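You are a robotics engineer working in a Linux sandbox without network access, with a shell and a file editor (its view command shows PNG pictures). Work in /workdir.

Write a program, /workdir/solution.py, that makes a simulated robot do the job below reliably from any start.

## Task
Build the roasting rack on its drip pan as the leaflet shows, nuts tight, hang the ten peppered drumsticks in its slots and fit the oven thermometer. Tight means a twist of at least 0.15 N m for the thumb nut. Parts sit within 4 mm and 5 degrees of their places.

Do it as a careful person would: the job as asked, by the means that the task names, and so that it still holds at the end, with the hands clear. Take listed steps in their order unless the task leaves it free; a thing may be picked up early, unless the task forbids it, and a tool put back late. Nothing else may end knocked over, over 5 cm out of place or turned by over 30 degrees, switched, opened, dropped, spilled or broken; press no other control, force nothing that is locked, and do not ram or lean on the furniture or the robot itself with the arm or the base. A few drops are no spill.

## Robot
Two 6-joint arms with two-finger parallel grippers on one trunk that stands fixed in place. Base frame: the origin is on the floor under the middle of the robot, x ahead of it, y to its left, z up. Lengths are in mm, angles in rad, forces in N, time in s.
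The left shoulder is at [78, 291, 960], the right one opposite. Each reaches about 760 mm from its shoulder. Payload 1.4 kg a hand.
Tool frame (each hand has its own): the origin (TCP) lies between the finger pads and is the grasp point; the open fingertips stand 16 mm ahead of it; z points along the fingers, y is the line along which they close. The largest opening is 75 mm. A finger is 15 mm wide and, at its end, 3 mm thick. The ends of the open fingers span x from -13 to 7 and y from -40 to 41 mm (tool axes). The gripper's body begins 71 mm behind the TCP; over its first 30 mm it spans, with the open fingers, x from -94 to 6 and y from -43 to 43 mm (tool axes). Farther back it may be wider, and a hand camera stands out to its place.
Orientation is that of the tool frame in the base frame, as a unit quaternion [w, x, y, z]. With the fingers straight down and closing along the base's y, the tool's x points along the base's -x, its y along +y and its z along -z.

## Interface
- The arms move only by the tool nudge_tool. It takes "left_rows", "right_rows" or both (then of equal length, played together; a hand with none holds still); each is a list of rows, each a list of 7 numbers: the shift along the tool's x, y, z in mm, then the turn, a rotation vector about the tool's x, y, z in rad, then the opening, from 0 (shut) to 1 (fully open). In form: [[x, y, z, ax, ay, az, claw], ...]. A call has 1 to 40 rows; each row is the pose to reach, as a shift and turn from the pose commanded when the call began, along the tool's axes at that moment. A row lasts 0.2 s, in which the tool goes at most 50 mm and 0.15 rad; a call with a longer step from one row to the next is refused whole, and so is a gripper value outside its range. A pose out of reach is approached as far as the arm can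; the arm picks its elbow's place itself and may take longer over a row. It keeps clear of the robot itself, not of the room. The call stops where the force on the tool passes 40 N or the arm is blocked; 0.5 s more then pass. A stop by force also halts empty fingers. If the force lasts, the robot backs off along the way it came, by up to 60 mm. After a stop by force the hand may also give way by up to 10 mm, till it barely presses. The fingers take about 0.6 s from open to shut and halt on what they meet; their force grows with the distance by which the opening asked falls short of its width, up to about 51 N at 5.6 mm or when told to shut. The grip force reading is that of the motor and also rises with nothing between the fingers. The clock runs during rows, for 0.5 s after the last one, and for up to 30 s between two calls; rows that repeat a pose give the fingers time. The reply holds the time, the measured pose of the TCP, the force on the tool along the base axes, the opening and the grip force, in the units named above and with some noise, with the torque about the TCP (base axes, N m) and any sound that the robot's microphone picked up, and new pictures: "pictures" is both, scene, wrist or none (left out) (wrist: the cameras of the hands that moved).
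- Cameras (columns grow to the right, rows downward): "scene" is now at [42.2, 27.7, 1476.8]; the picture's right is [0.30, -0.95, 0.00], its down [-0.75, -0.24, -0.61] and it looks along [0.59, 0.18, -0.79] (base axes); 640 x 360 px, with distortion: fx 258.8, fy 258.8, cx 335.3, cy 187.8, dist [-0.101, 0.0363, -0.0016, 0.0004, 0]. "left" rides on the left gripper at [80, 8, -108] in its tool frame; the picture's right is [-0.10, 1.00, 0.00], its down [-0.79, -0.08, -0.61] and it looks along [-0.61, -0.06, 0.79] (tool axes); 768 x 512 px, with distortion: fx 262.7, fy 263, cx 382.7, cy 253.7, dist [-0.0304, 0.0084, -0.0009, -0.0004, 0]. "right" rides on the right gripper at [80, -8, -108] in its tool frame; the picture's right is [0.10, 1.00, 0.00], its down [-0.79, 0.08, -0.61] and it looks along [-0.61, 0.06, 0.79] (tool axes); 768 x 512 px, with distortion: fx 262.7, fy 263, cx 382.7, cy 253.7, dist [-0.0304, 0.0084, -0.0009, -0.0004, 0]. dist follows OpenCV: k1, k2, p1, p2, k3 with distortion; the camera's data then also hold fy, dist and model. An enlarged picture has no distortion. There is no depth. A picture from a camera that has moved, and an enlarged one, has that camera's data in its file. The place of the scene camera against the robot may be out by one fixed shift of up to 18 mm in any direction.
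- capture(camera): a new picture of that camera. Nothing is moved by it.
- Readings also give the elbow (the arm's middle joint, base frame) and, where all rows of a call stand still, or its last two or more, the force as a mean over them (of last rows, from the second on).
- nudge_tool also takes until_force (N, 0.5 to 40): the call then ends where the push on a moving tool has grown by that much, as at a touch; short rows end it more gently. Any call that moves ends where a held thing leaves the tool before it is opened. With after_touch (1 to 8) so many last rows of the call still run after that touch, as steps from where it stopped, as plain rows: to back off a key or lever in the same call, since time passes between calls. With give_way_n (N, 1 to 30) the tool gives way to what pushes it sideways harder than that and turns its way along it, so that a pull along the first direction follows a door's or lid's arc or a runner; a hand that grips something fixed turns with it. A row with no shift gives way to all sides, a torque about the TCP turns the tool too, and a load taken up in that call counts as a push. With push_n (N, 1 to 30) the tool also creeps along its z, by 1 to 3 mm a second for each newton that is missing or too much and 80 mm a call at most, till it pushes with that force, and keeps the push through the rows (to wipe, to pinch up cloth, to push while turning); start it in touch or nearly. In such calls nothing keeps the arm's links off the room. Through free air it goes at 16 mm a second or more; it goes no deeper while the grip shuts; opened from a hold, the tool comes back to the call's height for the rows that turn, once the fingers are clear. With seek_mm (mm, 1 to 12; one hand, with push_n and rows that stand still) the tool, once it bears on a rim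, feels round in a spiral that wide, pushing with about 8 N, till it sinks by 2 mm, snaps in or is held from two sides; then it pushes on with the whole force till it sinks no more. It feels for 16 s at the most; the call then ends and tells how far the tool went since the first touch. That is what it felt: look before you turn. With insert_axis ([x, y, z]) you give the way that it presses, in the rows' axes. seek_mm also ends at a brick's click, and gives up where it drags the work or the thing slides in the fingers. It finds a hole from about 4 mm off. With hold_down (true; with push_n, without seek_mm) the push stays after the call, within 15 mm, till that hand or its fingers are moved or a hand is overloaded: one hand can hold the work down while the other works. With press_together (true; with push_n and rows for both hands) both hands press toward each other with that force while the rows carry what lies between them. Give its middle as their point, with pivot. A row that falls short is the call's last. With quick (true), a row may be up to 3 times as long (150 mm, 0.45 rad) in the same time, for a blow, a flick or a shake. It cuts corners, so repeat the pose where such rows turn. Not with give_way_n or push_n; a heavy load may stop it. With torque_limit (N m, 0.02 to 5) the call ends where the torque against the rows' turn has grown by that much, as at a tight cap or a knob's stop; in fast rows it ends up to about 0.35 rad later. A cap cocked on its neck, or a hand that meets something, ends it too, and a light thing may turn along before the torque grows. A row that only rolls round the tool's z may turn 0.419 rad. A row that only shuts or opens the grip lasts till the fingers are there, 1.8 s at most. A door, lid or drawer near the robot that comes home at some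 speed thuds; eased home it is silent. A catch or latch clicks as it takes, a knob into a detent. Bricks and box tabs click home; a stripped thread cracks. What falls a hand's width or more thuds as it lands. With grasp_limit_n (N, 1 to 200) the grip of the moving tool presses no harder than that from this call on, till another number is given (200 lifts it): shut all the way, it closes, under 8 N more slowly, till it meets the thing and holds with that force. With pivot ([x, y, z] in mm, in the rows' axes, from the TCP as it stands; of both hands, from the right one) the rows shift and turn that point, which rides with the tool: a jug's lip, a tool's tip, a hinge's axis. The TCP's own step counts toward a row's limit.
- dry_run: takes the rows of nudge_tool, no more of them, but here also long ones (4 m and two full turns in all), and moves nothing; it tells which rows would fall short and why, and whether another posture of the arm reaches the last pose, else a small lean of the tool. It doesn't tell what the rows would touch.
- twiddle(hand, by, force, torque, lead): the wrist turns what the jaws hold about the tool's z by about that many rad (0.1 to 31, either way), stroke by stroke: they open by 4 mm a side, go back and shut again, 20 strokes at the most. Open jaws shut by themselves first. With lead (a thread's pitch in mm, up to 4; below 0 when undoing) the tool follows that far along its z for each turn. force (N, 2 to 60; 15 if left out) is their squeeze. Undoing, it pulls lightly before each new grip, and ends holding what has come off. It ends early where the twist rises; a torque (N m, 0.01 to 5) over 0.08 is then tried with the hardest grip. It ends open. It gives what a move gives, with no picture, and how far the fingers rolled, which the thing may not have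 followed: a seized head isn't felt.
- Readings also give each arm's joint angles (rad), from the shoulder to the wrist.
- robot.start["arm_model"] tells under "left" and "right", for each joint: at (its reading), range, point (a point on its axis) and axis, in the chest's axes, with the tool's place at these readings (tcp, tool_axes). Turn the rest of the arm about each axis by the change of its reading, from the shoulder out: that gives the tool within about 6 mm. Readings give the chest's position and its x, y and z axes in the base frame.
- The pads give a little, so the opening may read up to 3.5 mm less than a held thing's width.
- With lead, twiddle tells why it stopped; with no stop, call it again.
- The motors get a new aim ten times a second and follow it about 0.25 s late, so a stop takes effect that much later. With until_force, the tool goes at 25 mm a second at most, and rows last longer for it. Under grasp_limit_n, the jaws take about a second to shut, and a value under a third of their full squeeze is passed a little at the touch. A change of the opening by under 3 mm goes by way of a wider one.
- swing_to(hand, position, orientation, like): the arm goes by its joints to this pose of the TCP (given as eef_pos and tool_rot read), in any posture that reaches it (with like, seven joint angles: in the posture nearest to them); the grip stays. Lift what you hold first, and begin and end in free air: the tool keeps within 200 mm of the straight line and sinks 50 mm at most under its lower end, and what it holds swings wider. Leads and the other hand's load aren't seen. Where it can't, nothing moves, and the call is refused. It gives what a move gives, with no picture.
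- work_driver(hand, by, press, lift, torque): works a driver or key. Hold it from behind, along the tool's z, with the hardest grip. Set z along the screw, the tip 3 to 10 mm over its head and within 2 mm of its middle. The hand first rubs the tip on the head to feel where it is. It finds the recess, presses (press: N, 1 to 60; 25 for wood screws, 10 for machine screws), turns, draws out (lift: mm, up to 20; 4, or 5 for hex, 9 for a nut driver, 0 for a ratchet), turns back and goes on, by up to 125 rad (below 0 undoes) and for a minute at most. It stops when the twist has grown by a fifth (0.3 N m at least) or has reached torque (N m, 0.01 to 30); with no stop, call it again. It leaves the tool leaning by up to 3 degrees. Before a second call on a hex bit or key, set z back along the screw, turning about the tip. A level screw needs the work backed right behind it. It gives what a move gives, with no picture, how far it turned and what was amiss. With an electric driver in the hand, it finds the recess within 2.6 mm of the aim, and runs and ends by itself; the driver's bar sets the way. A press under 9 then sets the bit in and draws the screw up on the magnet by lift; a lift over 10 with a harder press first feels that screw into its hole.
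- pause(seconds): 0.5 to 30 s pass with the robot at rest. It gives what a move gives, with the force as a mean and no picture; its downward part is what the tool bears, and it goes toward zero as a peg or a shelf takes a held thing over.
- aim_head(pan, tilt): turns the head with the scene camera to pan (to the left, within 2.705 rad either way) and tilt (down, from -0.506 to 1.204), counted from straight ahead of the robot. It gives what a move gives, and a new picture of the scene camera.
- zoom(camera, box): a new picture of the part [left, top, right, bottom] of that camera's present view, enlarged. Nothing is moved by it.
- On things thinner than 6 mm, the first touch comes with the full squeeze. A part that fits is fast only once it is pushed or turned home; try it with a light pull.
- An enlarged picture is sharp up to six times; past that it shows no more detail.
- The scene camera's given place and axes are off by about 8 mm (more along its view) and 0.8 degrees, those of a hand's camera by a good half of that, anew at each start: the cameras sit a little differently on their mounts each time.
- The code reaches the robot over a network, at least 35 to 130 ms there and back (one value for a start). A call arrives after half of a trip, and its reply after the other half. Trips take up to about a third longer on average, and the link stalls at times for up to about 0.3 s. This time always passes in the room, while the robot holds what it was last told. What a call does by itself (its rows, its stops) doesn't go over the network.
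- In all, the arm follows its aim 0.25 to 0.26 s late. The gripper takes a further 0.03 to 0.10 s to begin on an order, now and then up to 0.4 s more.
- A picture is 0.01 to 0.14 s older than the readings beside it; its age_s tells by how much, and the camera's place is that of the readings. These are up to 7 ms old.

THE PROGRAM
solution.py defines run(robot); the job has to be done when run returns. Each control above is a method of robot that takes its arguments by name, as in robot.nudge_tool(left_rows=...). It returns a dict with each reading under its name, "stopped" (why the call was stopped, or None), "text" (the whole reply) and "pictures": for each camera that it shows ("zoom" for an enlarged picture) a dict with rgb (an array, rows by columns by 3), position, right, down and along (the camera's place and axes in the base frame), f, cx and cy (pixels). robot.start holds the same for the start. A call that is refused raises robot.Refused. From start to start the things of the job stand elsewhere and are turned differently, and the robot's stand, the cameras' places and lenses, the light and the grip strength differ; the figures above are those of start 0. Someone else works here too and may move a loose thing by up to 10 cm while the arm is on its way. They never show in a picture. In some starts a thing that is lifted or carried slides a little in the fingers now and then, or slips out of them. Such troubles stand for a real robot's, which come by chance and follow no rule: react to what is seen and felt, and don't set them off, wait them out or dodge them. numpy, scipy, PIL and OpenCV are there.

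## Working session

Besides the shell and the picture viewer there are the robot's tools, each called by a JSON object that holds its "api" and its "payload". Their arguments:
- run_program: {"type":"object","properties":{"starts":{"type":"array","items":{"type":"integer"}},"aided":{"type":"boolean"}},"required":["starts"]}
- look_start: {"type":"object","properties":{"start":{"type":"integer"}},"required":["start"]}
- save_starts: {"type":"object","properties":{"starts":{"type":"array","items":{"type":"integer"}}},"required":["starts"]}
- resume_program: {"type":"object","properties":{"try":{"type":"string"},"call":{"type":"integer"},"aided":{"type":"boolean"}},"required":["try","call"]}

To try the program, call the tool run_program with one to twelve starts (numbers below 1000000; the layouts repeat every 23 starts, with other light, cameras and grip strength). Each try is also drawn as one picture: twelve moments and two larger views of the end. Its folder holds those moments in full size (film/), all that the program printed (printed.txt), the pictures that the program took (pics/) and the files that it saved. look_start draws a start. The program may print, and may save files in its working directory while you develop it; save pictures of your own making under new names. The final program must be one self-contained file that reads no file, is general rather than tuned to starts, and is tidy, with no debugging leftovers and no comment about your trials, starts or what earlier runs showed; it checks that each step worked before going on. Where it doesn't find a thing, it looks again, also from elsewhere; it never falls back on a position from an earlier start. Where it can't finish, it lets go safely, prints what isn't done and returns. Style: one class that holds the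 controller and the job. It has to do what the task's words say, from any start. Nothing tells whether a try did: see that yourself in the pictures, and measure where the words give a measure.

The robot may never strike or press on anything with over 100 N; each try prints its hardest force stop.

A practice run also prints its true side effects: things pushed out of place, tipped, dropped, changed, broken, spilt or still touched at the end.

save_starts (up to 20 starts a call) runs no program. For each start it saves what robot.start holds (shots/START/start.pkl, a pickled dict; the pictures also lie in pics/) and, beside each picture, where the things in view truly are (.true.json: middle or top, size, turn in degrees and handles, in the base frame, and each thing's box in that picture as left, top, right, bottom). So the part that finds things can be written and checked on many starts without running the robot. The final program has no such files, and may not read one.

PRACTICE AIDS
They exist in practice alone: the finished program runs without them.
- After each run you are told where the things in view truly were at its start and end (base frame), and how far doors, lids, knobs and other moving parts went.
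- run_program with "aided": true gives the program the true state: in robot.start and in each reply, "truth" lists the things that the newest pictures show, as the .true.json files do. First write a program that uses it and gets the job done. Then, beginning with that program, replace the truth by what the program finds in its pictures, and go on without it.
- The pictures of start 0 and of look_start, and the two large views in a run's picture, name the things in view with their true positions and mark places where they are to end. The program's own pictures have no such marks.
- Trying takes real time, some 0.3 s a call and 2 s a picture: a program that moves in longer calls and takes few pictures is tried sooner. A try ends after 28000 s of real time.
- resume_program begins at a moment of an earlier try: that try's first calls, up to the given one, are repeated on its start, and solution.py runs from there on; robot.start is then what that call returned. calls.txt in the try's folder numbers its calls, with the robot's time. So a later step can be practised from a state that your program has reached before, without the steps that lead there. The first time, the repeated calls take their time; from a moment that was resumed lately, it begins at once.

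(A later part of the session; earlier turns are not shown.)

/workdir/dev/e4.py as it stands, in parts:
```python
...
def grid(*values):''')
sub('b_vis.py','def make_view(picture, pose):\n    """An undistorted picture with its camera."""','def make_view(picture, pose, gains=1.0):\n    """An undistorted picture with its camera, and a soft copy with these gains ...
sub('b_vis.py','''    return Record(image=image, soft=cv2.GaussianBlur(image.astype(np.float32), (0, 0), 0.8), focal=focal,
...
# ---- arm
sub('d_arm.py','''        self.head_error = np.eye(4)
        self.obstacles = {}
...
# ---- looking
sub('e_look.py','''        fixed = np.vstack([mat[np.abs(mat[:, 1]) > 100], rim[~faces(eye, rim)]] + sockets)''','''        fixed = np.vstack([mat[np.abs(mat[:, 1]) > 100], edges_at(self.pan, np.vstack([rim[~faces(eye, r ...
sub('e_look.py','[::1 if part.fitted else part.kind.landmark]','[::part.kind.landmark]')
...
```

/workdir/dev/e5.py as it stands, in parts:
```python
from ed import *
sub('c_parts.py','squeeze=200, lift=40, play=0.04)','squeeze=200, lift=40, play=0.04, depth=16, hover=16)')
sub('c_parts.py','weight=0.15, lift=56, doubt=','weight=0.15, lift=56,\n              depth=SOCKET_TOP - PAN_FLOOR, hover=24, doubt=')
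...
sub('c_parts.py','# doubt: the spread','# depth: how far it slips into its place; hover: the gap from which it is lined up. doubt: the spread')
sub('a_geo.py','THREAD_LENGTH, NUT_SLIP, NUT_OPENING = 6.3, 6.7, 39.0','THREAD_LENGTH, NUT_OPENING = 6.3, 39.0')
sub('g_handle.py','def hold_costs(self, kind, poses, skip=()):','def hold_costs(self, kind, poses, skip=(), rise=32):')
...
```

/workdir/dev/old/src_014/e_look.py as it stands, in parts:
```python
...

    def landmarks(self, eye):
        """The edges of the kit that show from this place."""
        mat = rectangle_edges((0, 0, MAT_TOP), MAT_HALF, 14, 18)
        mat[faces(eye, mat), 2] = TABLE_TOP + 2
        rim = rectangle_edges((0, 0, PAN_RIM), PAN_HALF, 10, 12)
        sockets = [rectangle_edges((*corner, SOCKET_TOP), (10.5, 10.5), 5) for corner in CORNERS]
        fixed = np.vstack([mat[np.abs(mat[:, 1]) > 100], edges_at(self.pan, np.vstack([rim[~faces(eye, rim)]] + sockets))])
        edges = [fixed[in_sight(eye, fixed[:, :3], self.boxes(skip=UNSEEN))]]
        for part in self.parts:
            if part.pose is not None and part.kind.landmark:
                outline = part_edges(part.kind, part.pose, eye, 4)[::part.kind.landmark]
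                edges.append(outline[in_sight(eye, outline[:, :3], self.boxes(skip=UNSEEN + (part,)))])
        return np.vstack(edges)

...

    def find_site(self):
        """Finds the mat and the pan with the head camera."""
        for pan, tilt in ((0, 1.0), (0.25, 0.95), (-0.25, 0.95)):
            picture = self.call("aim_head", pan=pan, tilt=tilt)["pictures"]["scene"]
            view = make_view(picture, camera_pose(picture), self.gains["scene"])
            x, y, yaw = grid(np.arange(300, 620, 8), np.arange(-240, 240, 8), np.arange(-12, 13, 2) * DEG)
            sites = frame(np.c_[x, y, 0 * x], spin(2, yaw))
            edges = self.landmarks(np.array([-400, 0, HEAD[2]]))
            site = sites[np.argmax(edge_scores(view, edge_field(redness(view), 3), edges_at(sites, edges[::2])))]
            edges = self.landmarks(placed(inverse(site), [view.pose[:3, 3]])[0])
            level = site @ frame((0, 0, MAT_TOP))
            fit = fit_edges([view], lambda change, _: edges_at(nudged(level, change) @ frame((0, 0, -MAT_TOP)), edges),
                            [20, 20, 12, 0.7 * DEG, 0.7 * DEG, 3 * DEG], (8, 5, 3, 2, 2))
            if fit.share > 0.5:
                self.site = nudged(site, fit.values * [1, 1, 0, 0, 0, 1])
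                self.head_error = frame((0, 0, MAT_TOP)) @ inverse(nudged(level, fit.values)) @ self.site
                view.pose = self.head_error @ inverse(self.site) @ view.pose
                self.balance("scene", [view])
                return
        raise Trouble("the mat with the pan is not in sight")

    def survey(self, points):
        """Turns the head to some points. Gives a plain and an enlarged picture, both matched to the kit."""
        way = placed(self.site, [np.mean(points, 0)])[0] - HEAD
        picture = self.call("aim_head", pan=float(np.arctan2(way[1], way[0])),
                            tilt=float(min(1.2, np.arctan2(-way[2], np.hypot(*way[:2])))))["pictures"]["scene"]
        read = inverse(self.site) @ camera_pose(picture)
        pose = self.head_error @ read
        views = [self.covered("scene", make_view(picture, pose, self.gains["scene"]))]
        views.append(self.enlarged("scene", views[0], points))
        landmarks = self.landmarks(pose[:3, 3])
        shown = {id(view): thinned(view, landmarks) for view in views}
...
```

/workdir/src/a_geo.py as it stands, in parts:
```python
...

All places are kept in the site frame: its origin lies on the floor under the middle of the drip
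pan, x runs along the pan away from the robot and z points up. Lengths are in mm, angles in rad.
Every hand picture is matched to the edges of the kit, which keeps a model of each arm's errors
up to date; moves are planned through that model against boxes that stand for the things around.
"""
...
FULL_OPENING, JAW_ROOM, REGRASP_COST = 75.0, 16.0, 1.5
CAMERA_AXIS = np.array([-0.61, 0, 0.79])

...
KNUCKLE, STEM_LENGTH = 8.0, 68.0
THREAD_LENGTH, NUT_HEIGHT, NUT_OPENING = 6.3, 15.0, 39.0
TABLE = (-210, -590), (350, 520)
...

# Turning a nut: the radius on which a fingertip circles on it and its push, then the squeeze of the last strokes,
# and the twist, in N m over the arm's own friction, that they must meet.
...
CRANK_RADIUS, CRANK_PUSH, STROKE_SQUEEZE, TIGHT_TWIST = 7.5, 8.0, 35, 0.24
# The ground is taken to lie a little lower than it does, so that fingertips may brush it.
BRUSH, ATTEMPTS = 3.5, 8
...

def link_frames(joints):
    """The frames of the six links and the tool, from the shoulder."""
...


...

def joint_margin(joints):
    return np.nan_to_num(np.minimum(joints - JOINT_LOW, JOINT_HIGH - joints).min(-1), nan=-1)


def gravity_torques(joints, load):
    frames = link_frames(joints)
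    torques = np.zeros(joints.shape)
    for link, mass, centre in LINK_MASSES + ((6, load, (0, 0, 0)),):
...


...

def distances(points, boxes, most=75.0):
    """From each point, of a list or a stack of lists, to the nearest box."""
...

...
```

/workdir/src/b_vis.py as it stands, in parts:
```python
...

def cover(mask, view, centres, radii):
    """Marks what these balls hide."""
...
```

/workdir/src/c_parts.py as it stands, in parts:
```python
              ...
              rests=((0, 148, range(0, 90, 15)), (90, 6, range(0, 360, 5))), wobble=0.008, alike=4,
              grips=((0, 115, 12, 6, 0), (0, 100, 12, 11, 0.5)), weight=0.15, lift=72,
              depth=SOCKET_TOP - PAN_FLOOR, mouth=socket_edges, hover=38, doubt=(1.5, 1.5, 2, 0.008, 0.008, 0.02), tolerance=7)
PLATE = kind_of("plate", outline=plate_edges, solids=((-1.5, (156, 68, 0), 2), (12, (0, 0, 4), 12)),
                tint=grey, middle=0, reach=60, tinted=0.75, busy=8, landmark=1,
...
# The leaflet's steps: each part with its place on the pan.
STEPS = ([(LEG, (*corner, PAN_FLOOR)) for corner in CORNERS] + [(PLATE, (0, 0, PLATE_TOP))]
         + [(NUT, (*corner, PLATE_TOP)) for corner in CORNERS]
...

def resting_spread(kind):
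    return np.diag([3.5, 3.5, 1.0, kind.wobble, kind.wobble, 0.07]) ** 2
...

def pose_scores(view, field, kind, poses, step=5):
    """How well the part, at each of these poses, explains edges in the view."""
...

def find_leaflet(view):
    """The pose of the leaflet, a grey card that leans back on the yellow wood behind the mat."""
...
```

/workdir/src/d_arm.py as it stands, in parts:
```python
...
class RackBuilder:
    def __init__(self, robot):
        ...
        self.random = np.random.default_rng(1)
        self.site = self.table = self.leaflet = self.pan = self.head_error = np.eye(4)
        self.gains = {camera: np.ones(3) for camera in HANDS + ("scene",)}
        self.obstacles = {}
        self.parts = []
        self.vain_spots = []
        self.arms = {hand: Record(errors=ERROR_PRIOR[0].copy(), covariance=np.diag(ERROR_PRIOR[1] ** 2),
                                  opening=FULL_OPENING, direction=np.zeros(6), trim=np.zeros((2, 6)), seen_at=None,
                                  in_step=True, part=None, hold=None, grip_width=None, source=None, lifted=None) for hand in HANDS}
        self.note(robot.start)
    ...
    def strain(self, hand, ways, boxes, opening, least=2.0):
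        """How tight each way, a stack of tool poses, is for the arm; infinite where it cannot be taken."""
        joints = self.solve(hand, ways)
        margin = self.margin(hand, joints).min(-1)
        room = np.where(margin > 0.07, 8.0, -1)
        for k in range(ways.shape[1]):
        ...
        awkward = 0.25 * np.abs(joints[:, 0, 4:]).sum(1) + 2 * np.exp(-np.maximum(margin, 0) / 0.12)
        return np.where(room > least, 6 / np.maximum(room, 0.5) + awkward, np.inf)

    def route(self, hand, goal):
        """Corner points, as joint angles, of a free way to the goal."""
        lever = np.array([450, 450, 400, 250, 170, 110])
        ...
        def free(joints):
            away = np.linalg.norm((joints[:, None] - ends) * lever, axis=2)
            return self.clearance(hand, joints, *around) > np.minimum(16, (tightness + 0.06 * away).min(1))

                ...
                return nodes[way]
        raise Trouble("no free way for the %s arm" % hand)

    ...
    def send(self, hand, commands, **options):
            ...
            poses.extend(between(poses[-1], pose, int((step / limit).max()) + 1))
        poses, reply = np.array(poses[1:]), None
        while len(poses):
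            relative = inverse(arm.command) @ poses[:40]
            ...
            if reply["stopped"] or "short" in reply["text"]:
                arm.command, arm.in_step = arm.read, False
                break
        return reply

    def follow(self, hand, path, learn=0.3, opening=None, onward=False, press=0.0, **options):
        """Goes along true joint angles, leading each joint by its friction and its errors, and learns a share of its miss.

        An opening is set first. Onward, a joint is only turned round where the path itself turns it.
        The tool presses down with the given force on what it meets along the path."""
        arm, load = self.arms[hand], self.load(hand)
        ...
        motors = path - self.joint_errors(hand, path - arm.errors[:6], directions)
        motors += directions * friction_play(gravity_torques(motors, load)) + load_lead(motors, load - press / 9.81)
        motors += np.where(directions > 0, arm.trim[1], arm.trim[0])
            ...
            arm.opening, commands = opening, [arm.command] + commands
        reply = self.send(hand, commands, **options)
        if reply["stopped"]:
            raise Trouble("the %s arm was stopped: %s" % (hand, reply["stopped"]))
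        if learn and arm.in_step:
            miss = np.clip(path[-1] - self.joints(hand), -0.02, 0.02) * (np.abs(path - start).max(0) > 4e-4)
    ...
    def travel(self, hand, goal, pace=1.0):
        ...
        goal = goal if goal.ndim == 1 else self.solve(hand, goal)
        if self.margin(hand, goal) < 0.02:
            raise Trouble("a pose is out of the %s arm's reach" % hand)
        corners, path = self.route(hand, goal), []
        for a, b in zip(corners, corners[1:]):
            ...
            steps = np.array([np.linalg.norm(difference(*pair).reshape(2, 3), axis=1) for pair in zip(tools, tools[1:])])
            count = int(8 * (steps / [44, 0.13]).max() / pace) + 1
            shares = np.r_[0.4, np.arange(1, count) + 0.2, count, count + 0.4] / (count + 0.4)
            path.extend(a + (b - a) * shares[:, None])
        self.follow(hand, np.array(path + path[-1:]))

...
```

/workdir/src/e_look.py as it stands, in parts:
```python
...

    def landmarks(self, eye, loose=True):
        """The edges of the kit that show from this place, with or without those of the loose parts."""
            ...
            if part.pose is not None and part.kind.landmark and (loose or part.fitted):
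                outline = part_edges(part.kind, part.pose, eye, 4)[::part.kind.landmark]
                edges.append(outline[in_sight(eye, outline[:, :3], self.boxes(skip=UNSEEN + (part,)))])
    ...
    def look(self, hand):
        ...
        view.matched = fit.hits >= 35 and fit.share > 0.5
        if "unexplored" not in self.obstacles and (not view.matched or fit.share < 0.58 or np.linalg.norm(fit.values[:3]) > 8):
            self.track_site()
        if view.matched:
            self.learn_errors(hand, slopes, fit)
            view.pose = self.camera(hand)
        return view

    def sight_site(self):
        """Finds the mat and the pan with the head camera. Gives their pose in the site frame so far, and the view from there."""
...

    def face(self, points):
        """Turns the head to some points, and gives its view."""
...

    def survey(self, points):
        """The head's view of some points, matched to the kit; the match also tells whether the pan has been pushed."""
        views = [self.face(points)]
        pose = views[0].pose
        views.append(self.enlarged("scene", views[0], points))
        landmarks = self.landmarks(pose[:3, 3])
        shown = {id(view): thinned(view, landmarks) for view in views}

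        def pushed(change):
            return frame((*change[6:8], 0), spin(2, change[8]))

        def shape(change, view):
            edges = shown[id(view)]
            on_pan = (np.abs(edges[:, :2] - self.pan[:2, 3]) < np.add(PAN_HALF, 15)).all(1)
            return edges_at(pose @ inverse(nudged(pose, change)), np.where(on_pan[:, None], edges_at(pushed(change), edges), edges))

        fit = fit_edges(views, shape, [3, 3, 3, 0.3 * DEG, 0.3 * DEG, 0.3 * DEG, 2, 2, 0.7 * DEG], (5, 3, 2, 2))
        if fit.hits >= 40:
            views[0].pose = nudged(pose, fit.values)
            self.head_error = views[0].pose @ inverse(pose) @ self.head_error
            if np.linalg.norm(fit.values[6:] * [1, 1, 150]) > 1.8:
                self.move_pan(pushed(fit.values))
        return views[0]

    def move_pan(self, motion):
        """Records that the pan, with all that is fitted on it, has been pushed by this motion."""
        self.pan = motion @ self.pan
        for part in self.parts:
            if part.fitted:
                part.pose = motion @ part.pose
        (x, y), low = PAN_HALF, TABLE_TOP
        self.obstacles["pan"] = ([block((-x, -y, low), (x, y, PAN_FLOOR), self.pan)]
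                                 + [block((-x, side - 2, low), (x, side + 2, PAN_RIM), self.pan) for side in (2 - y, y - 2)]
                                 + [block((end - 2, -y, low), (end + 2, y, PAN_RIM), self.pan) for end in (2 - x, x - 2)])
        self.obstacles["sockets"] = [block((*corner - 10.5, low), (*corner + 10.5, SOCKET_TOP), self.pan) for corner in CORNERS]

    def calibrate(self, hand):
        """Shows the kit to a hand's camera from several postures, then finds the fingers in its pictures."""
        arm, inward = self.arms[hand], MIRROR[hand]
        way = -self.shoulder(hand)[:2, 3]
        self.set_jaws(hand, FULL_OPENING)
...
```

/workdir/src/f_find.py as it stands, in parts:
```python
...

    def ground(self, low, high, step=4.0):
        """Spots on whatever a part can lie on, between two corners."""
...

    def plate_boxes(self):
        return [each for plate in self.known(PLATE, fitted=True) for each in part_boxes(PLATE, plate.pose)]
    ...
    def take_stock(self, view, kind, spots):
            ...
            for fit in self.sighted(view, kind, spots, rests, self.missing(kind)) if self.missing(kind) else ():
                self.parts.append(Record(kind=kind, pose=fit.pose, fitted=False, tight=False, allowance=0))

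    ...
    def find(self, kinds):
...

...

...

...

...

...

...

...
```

```bash
cd /workdir/dev; cp -r ../src /tmp/src_017; cat > e1.py <<'E'
from ed import *
# ---- a_geo
sub('a_geo.py','''All places are kept in the site frame: its origin lies on the floor under the middle of the drip
pan, x runs along the pan away from the robot and z points up.''','''All places are kept in the site frame, which goes with the drip pan: its origin lies on the floor
under the pan's middle, x runs along the pan away from the robot and z points up.''')
sub('a_geo.py',''' z points up. Lengths are in mm, angles in rad.
''',''' z points up.
Lengths are in mm, angles in rad.
''')
sub('a_geo.py','CAMERA_AXIS = np.array([-0.61, 0, 0.79])','CAMERA_PLACE, CAMERA_AXIS = np.array([80., 0, -108]), np.array([-0.61, 0, 0.79])')
sub('a_geo.py','THREAD_LENGTH, NUT_HEIGHT, NUT_OPENING = 6.3, 15.0, 39.0','THREAD_LENGTH, THREAD_PITCH, NUT_OPENING = 6.3, 1.0, 42.0')
swap('a_geo.py','# Turning a nut','# The ground is taken','''# Turning a nut: the squeeze that runs it down and slips once it is seated, the squeeze that tests it,
# and the twist, in N m over the arm's own friction, that it must resist then.
RUNNING_SQUEEZE, TESTING_SQUEEZE, TIGHT_TWIST = 18, 36, 0.22
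# The squeeze under which a drumstick swings straight.
LOOSE_SQUEEZE = 1.5
''')
swap('a_geo.py','def joint_margin','def gravity_torques','''def joint_margin(joints):
    """How far the joints are from their ends; near full stretch, 100 mm of reach to spare count as 1 rad."""
    spare = 0.645 * ((joints[..., 2] - FOREARM_BEND) ** 2 - 0.04)
    return np.nan_to_num(np.minimum(np.minimum(joints - JOINT_LOW, JOINT_HIGH - joints).min(-1), spare), nan=-1)


''')
sub('a_geo.py','''def link_frames(joints):''','''def eased(count):
    """Shares of a way that is gone in about this many rows, with a gentle start and end."""
    return np.r_[0.4, np.arange(1, count) + 0.2, count, count + 0.4] / (count + 0.4)


def over_pan(points):
    return (np.abs(points[..., :2]) < np.add(PAN_HALF, 15)).all(-1)


def link_frames(joints):''')
sub('a_geo.py','''def distances(points''','''def pan_boxes():
    x, y = PAN_HALF
    return ([block((-x, -y, TABLE_TOP), (x, y, PAN_FLOOR))]
            + [block((-x, side - 2, TABLE_TOP), (x, side + 2, PAN_RIM)) for side in (2 - y, y - 2)]
            + [block((end - 2, -y, TABLE_TOP), (end + 2, y, PAN_RIM)) for end in (2 - x, x - 2)])


def distances(points''')
# ---- b_vis
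sub('b_vis.py','''def cover(mask''','''def level_search(view, image, edges, stages):
    """The shift and turn on the level that lay some edges best on the steps in an image.

    A stage is: a step in place, a step in angle, how many steps are tried each way in x, y and angle, and a blur."""
    best = np.eye(4)
    for shift, angle, counts, blur in stages:
        x, y, yaw = grid(*(np.arange(-count, count + 1) for count in counts))
        poses = best @ frame(shift * np.c_[x, y, 0 * x], spin(2, angle * yaw))
        best = poses[np.argmax(edge_scores(view, edge_field(image, blur), edges_at(poses, edges)))]
    return best


def cover(mask''')
# ---- c_parts
sub('c_parts.py','grips=((0, 115, 12, 6, 0), (0, 100, 12, 11, 0.5)), weight','grips=((0, 115, 12, 6, 0), (0, 100, 12, 11, 0.5), (0, 85, 12, 11, 1)), weight')
sub('c_parts.py','''PLATE = kind_of(''','''# The hand's camera has to see a held leg's foot.
LEG.holds.costs += np.clip(np.arccos(unit(inverse(LEG.holds.tools)[:, :3, 3] - CAMERA_PLACE) @ CAMERA_AXIS) / DEG - 34, 0, 6) ** 2 / 4
PLATE = kind_of(''')
swap('c_parts.py','STEPS = (','def resting_spread','''STEPS = ([(LEG, frame((*corner, PAN_FLOOR))) for corner in CORNERS] + [(PLATE, frame((0, 0, PLATE_TOP)))]
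         + [(NUT, frame((*corner, PLATE_TOP))) for corner in CORNERS]
         + [(DRUMSTICK, frame((x, y, PLATE_TOP), spin(2, np.pi / 2))) for y in (SLOT_SEAT, -SLOT_SEAT) for x in SLOTS]
         + [(THERMOMETER, frame((0, 0, PLATE_TOP + BOSS_HEIGHT - STEM_LENGTH)))])


def part_at(kind, pose, fitted=False):
    return Record(kind=kind, pose=pose, fitted=fitted, tight=False, allowance=0)


''')
sub('c_parts.py','''def pose_scores(''','''def rested(kind, pose):
    """The pose, tilted about its middle to the nearest way of resting."""
    tilt = np.arccos(np.clip(pose[2, 2], -1, 1))
    nearest = min((rest[0] * DEG for rest in kind.rests), key=lambda rest: abs(rest - tilt))
    return moved_about_middle(kind, pose, np.r_[0, 0, 0, (nearest - tilt) * unit(np.cross(UP, pose[:3, 2]))])


def pose_scores(''')
sub('c_parts.py','''def find_leaflet''','''def traced_to_foot(view, hold):
    """A held leg's pose, turned between the pads till its foot lies where its near face is first seen to end."""
    edges = part_edges(LEG, hold, view.pose[:3, 3], 0.6)
    across = (np.abs(edges[:, 4]) > 0.7) & (np.abs(edges[:, 1] - hold[1, 3]) < 4)
    foot = edges[across & (np.abs(placed(inverse(hold), edges[:, :3])[:, 2]) < 0.1), :3]
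    if not len(foot):
        return hold
    turns = frame((0, 0, 8), spin(1, np.arange(-0.13, 0.1, 0.002))) @ frame((0, 0, -8))
    colours = sample(view.soft, project(view, placed(turns, foot))).mean(1)
    steps = colours[9:-3] - colours[3:-9]
    sudden = np.flatnonzero(np.linalg.norm(2 * steps - colours[12:] + colours[:-12], axis=1) > 5.5)
    if not len(sudden):
        return hold
    return turns[6 + sudden[0] + np.argmax(np.linalg.norm(steps[sudden[0]:sudden[0] + 14], axis=1))] @ hold


def find_leaflet''')
# ---- d_arm
sub('d_arm.py','''        self.site = self.table = self.leaflet = self.pan = self.head_error = np.eye(4)
''','''        self.site = self.mat = self.leaflet = self.head_error = np.eye(4)
''')
sub('d_arm.py','''        self.parts = []
        self.vain_spots = []
''','''        self.parts, self.holders, self.vain_spots = [], [], []
''')
sub('d_arm.py','''in_step=True, part=None, hold=None, grip_width=None, source=None, lifted=None) for hand in HANDS}''',
 '''in_step=True, aim=np.eye(4), spurned=[], part=None, hold=None, grip_width=None,
                                  source=None, lifted=None) for hand in HANDS}''')
sub('d_arm.py','''        return np.where(room > least, 6 /''','''        for pose in self.arms[hand].spurned:
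            awkward += 4 * np.exp(-((((ways[:, 0] - pose) / [0.4, 0.4, 0.4, 150]) ** 2).sum((1, 2))))
        return np.where(room > least, 6 /''')
sub('d_arm.py','''infinite where it cannot be taken."""
''','''infinite where it cannot be taken.

        A way that begins near a pose at which the arm has just met with trouble counts as tighter."""
''')
sub('d_arm.py','''    def route(self, hand, goal):
        """Corner points, as joint angles, of a free way to the goal."""''','''    def route(self, hand, goal, gap=16):
        """Corner points, as joint angles, of a way to the goal that keeps this gap, or a narrow one if it must."""''')
sub('d_arm.py','np.minimum(16, (tightness + 0.06 * away).min(1))','np.minimum(gap, (tightness + gap / 270 * away).min(1))')
sub('d_arm.py','''        raise Trouble("no free way''','''        if gap > 6:
            return self.route(hand, goal, 6)
        raise Trouble("no free way''')
sub('d_arm.py','''        poses, reply = np.array(poses[1:]), None
''','''        poses = np.array(poses[1:])
''')
sub('d_arm.py','''                arm.command, arm.in_step = arm.read, False
                break
        return reply
''','''                arm.command, arm.in_step = arm.read, False
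                raise Trouble("the %s arm was stopped: %s" % (hand, reply["stopped"] or "it cannot get there"))
''')
sub('d_arm.py','onward=False, press=0.0, **options','onward=False, **options')
sub('d_arm.py','''where the path itself turns it.
        The tool presses down with the given force on what it meets along the path."""''','''where the path itself turns it."""''')
sub('d_arm.py','load_lead(motors, load - press / 9.81)','load_lead(motors, load)')
sub('d_arm.py','''        reply = self.send(hand, commands, **options)
        if reply["stopped"]:
            raise Trouble("the %s arm was stopped: %s" % (hand, reply["stopped"]))
''','''        self.send(hand, commands, **options)
''')
sub('d_arm.py','''        if self.margin(hand, goal) < 0.02:
            raise Trouble("a pose is out of the %s arm's reach" % hand)
''','''        if self.margin(hand, goal) < 0.01:
            raise Trouble("a pose is out of the %s arm's reach" % hand)
        self.arms[hand].aim = self.shoulder(hand) @ link_frames(goal)[-1]
''')
sub('d_arm.py','''            count = int(8 * (steps / [44, 0.13]).max() / pace) + 1
            shares = np.r_[0.4, np.arange(1, count) + 0.2, count, count + 0.4] / (count + 0.4)
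            path.extend(a + (b - a) * shares[:, None])
''','''            path.extend(a + (b - a) * eased(int(8 * (steps / [44, 0.13]).max() / pace) + 1)[:, None])
''')
# ---- e_look
swap('e_look.py','    def landmarks','                outline = part_edges','''    def landmarks(self, eye):
        """The edges of the kit that show from this place."""
        mat = rectangle_edges((0, 0, MAT_TOP), MAT_HALF, 14, 18)
        mat = edges_at(self.mat, mat[np.abs(mat[:, 1]) > 100])
        mat[faces(eye, mat), 2] = TABLE_TOP + 2
        rim = rectangle_edges((0, 0, PAN_RIM), PAN_HALF, 10, 12)
        sockets = [rectangle_edges((*corner, SOCKET_TOP), (10.5, 10.5), 5) for corner in CORNERS]
        fixed = np.vstack([mat[~over_pan(mat * [0.9, 1.1, 1, 1, 1, 1]) | True], rim[~faces(eye, rim)]] + sockets)
        edges = [fixed[in_sight(eye, fixed[:, :3], self.boxes(skip=UNSEEN))]]
        for part in self.parts:
            if part.pose is not None and part.kind.landmark:
'''.replace("mat[~over_pan(mat * [0.9, 1.1, 1, 1, 1, 1]) | True]","mat[~over_pan(mat)]"))
sub('e_look.py','''        if "unexplored" not in self.obstacles and (not view.matched or fit.share < 0.58 or np.linalg.norm(fit.values[:3]) > 8):
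            self.track_site()
''','''        doubtful = not view.matched or fit.share < 0.58 or np.linalg.norm(fit.values[:3]) > 8
        if doubtful and "unexplored" not in self.obstacles and self.survey(RACK).pushed:
            return self.look(hand)
''')
swap('e_look.py','    def sight_site','    def face(','''    def find_site(self):
        """Finds the mat with the pan on it, and the leaflet, with the head camera."""
        self.site, self.mat = frame((440, 30, 0)), np.eye(4)
        for pan, tilt in ((0, 1.0), (0.25, 0.95), (-0.25, 0.95)):
            picture = self.call("aim_head", pan=pan, tilt=tilt)["pictures"]["scene"]
            view = self.covered("scene", make_view(picture, inverse(self.site) @ camera_pose(picture), self.gains["scene"]))
            mat = level_search(view, redness(view), self.landmarks(view.pose[:3, 3])[::2],
                               ((12, 3 * DEG, (14, 22, 5), 4), (4, DEG, (3, 3, 3), 2.5)))
            edges, level = self.landmarks(placed(inverse(mat), [view.pose[:3, 3]])[0]), mat @ frame((0, 0, MAT_TOP))
            fit = fit_edges([view], lambda change, _: edges_at(nudged(level, change) @ frame((0, 0, -MAT_TOP)), edges),
                            [20, 20, 12, 0.7 * DEG, 0.7 * DEG, 3 * DEG], (8, 5, 3, 2, 2))
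            if fit.share > 0.5:
                mat = nudged(mat, fit.values * [1, 1, 0, 0, 0, 1])
                self.site, self.head_error = self.site @ mat, frame((0, 0, MAT_TOP)) @ inverse(nudged(level, fit.values)) @ mat
                view.pose = self.head_error @ inverse(mat) @ view.pose
                self.leaflet = find_leaflet(view)
                self.balance("scene", [view])
                return
        raise Trouble("the mat with the pan is not in sight")

    def place_room(self):
        """Records the obstacles other than the parts."""
        chest = frame(np.mean([self.shoulder(hand)[:3, 3] for hand in HANDS], 0), self.site[:3, :3].T)
        self.obstacles.update(robot=robot_boxes(chest), pan=pan_boxes(),
                              sockets=[block((*corner - 10.5, TABLE_TOP), (*corner + 10.5, SOCKET_TOP)) for corner in CORNERS],
                              holders=[block((-12, -12, 0), (12, 12, 18), self.mat @ holder) for holder in self.holders],
                              leaflet=[block((-8, -216, -160), (305, 216, 8), self.mat @ self.leaflet)],
                              ground=[block((-240, -620, 600), (600, 620, TABLE_TOP - BRUSH), self.mat),
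                                      block((*np.negative(MAT_HALF), 700), (*MAT_HALF, MAT_TOP - BRUSH), self.mat)])

''')
swap('e_look.py','    def survey','    def calibrate','''    def survey(self, points):
        """The head's view of some points, matched to the kit; the match also tells whether the pan has been pushed."""
        view = self.face(points)
        pose, views = view.pose, [view, self.enlarged("scene", view, points)]
        landmarks = self.landmarks(pose[:3, 3])
        shown = {id(each): thinned(each, landmarks) for each in views}

        def motion(change):
            return frame((*change[6:8], 0), spin(2, change[8]))

        def shape(change, each):
            edges = shown[id(each)]
            return edges_at(pose @ inverse(nudged(pose, change)), np.where(over_pan(edges)[:, None], edges_at(motion(change), edges), edges))

        head = [3, 3, 3, 0.3 * DEG, 0.3 * DEG, 0.3 * DEG]
        fit = fit_edges(views, shape, head + [2, 2, 0.7 * DEG], (5, 3, 2, 2))
        edges = shown[id(view)][over_pan(shown[id(view)])]
        if len(edges) > 20:
            rough = level_search(view, view.soft, edges, ((8, 3 * DEG, (13, 13, 4), 1.8), (2.5, DEG, (3, 3, 3), 1)))
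            second = fit_edges(views, shape, head + [50, 50, 10 * DEG], (5, 3, 2, 2), np.r_[np.zeros(6), difference(rough, np.eye(4))[[0, 1, 5]]])
            fit = second if second.hits > 1.1 * fit.hits + 10 else fit
        way = np.linalg.norm(fit.values[6:] * [1, 1, 150])
        view.pushed = fit.hits >= 40 and way > 1.8
        if fit.hits >= 40:
            view.pose = inverse(motion(fit.values)) @ nudged(pose, fit.values)
            self.head_error = view.pose @ inverse(pose) @ self.head_error
        if view.pushed:
            self.follow_pan(motion(fit.values))
            if way > 8:
                raise Trouble("the pan has been pushed")
        return view

    def follow_pan(self, motion):
        """Moves the site frame along with the pan; all that is not over the pan stays behind."""
        back = inverse(motion)
        self.site, self.mat, self.head_error = self.site @ motion, back @ self.mat, self.head_error @ motion
        for part in self.parts:
            if part.pose is not None and not over_pan(middle_of(part.kind, part.pose)):
                part.pose = back @ part.pose
        for arm in self.arms.values():
            arm.covariance[SHOULDER_SHIFT, SHOULDER_SHIFT] += np.diag([1.5, 1.5, 0]) ** 2
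            if arm.part is not None and not over_pan(arm.source[:3, 3]):
                arm.source, arm.lifted = back @ arm.source, back @ arm.lifted
        self.place_room()

''')
# ---- f_find
swap('f_find.py','    def ground(','    def plate_boxes','''    def give_up(self, part):
        """Takes a part off the record, and keeps the head from finding it at that spot again for a while."""
        self.vain_spots.append((part.kind.name, middle_of(part.kind, part.pose)))
        self.forget([part])

    def ground(self, low, high, step=4.0):
        """Spots on whatever a part can lie on, between two corners."""
        x, y = grid(*(np.arange(low[k], high[k], step) for k in (0, 1)))
        on_pan, on_mat = np.c_[x, y], placed(inverse(self.mat), np.c_[x, y, 0 * x])[:, :2]
        under = [(np.abs(on_pan) < PAN_HALF).all(1), (np.abs(on_mat) < MAT_HALF).all(1), ((on_mat > TABLE[0]) & (on_mat < TABLE[1])).all(1)]
        spots = np.c_[x, y, np.select(under, [PAN_FLOOR, MAT_TOP, TABLE_TOP])]
        on_plate = spots[(np.abs(on_pan) < PLATE_HALF).all(1)] * [1, 1, 0] + PLATE_TOP * UP
        spots = np.vstack([spots[np.any(under, 0)]] + [on_plate for _ in self.known(PLATE, fitted=True)])
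        return spots[distances(spots + 20 * UP, self.obstacles["leaflet"]) > 0]

    def unexplained(self, view, but):
        """The view with the edges of the pan and the leaflet, and the parts on record but for these, masked out."""
        walls = np.vstack([rectangle_edges((0, 0, z), np.subtract(PAN_HALF, inward), 4, 10)
                           for z, inward in ((PAN_RIM, 1), (PAN_RIM - 8, 3), (PAN_FLOOR, 7), (MAT_TOP, 2))]
                          + [edges_at(self.mat @ self.leaflet, line_edges((0, -215, 0), (0, 215, 0), 100))])
        balls = np.vstack([np.c_[walls[:, :3], np.full(len(walls), 4.5)], np.c_[CORNERS, np.full((4, 2), (770, 18))]])
        balls = balls[in_sight(view.pose[:3, 3], balls[:, :3], self.plate_boxes())]
        for part in self.parts:
            if part.pose is not None and not any(part is other for other in but) and not (part.kind is PLATE and part.fitted):
                balls = np.vstack([balls, part_balls(part.kind, part.pose) + [0, 0, 0, 3 + 12 * (part.kind is PLATE)]])
        return Record(**{**vars(view), "mask": cover(view.mask.copy(), view, balls[:, :3], balls[:, 3])})

''')
sub('f_find.py','self.parts.append(Record(kind=kind, pose=fit.pose, fitted=False, tight=False, allowance=0))','self.parts.append(part_at(kind, fit.pose))')
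sub('f_find.py','''        self.track_site()
        corners = corners_of((*np.subtract(TABLE[0], 25), TABLE_TOP), (*TABLE[1], TABLE_TOP + 40))
        corners = np.vstack([corners, placed(self.table, corners)])
''','''        corners = placed(self.mat, corners_of((*np.subtract(TABLE[0], 25), TABLE_TOP), (*TABLE[1], TABLE_TOP + 40)))
''')
sub('f_find.py','''self.ground((x - 170, y - 170), (x + 170, y + 170)))
''','''self.ground((x - 170, y - 170), (x + 170, y + 170)))
        if not self.known(kinds[0]):
            self.vain_spots = []
''')
swap('f_find.py','    def close_look','    def sight_plate','''    def close_look(self, hand, part):
        """Finds a part again from the hand above it; False if it is not near its place on record."""
        view = self.look(hand)
        kind, middle, around = part.kind, middle_of(part.kind, part.pose), self.boxes(skip=UNSEEN + (part,))
        if part.allowance:
            fit = self.sight_fitted(part, hand, view)
            part.pose = fit.pose if fit.share > 0.5 else part.pose
            return True
        near = self.enlarged(hand, view, surroundings(kind, part.pose, 14))
        fits = [refit(near, kind, part.pose, resting_spread(kind), around, self.random)]
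        if kind in (NUT, THERMOMETER):
            spots = self.ground(middle - 14, middle + 14, 2)
            fits += search(near, kind, spots[np.abs(spots[:, 2] - middle[2]) < 45], kind.rests, self.random, 1)
        scores = pose_scores(near, edge_field(near.soft, near.scale), kind, np.array([fit.pose for fit in fits]), 2.5)
        fit = fits[np.argmax(scores + [fit.share for fit in fits])]
        if kind is NUT:
            level = fit_part([near], kind, rested(kind, fit.pose), resting_spread(kind) * np.diag([1, 1, 4, 0.1, 0.1, 1]), around)
            fit = level if level.share > fit.share - 0.1 else fit
        if fit.share > 0.55:
            part.pose = fit.pose
            return True
        for fit in self.sighted(view, kind, self.ground(middle - 130, middle + 130), kind.rests, 1, but=(part,)):
            part.pose = fit.pose
            return False
        self.give_up(part)
        raise Trouble("a %s is no longer where it was" % kind.name)

''')
sub('f_find.py','''        self.track_site()
        return place
''','''        self.survey(RACK)
        return place
''')
sub('f_find.py','''        if fit.share > 0.45:
            arm.hold = fit.pose
''','''        if fit.share > 0.45:
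            arm.hold = fit.pose
        if kind is LEG:
            arm.hold = fit_part([near], kind, traced_to_foot(near, arm.hold), spread / 9, fingers, (2, 2)).pose
''')
swap('f_find.py','    def rack_view',None,'''    def rack_view(self):
        self.park()
        return self.survey(RACK)

    def confirm(self, part, goal):
        """Makes sure that a part is in its place; what the head's camera doubts, a hand's camera settles."""
        kind, tolerance = part.kind, part.kind.tolerance + part.allowance

        def miss(fit):
            offset = (fit.pose[:3, 3] - goal[:3, 3]) * [1, 1, kind is not NUT]
            return np.linalg.norm(offset) if fit.share > (0.6 if kind is NUT else 0.5) else np.inf

        fit = self.sight_fitted(part, "scene", self.rack_view())
        hand = miss(fit) > tolerance and self.aim_hand(placed(part.pose, [kind.holds.heights[0] * UP])[0])
        if hand:
            fit = min(fit, self.sight_fitted(part, hand, self.look(hand)), key=miss)
        if miss(fit) == np.inf:
            self.forget([part])
            raise Trouble("a %s is not in its place" % kind.name)
        if miss(fit) > tolerance:
            part.pose, part.fitted, part.allowance = fit.pose, False, part.allowance + 0.4
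            raise Trouble("a %s sits %.1f mm off its place" % (kind.name, miss(fit)))
        return fit

    def reclaim(self, kind, goal):
        """Takes a missing part on record again if the head sees it in its place after all."""
        part = part_at(kind, goal, fitted=True)
        if self.sight_fitted(part, "scene", self.rack_view()).share > 0.65:
            self.parts.append(part)
            self.confirm(part, goal)
''')
E
python e1.py; grep -n "self.pan\|self.table\|track_site" ../src/*.py | cut -c1-140
```

```text
../src/f_find.py:69:        view = self.panorama(corners)
../src/g_handle.py:46:            sockets = self.pan @ frame(np.c_[CORNERS, np.full(4, PAN_FLOOR)])
../src/g_handle.py:62:        return np.array(poses + [self.pan @ frame((x, 0, PLATE_TOP)) for x in (-100, -55, 55) if kind is NUT])
../src/h_job.py:7:        self.site, self.table, self.pan = frame((440, 30, 0)), np.eye(4), np.eye(4)
../src/h_job.py:38:        self.track_site()
../src/h_job.py:39:        view = self.face(placed(self.pan, RACK))
../src/h_job.py:85:        part = self.occupant(kind, self.pan @ frame(place))
../src/h_job.py:90:        if not self.occupant(kind, self.pan @ frame(place)):
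../src/h_job.py:94:            goal = self.pan @ frame(place)
../src/h_job.py:102:            goal = self.pan @ frame(place)
../src/h_job.py:108:            goal = self.pan @ frame(place)
```

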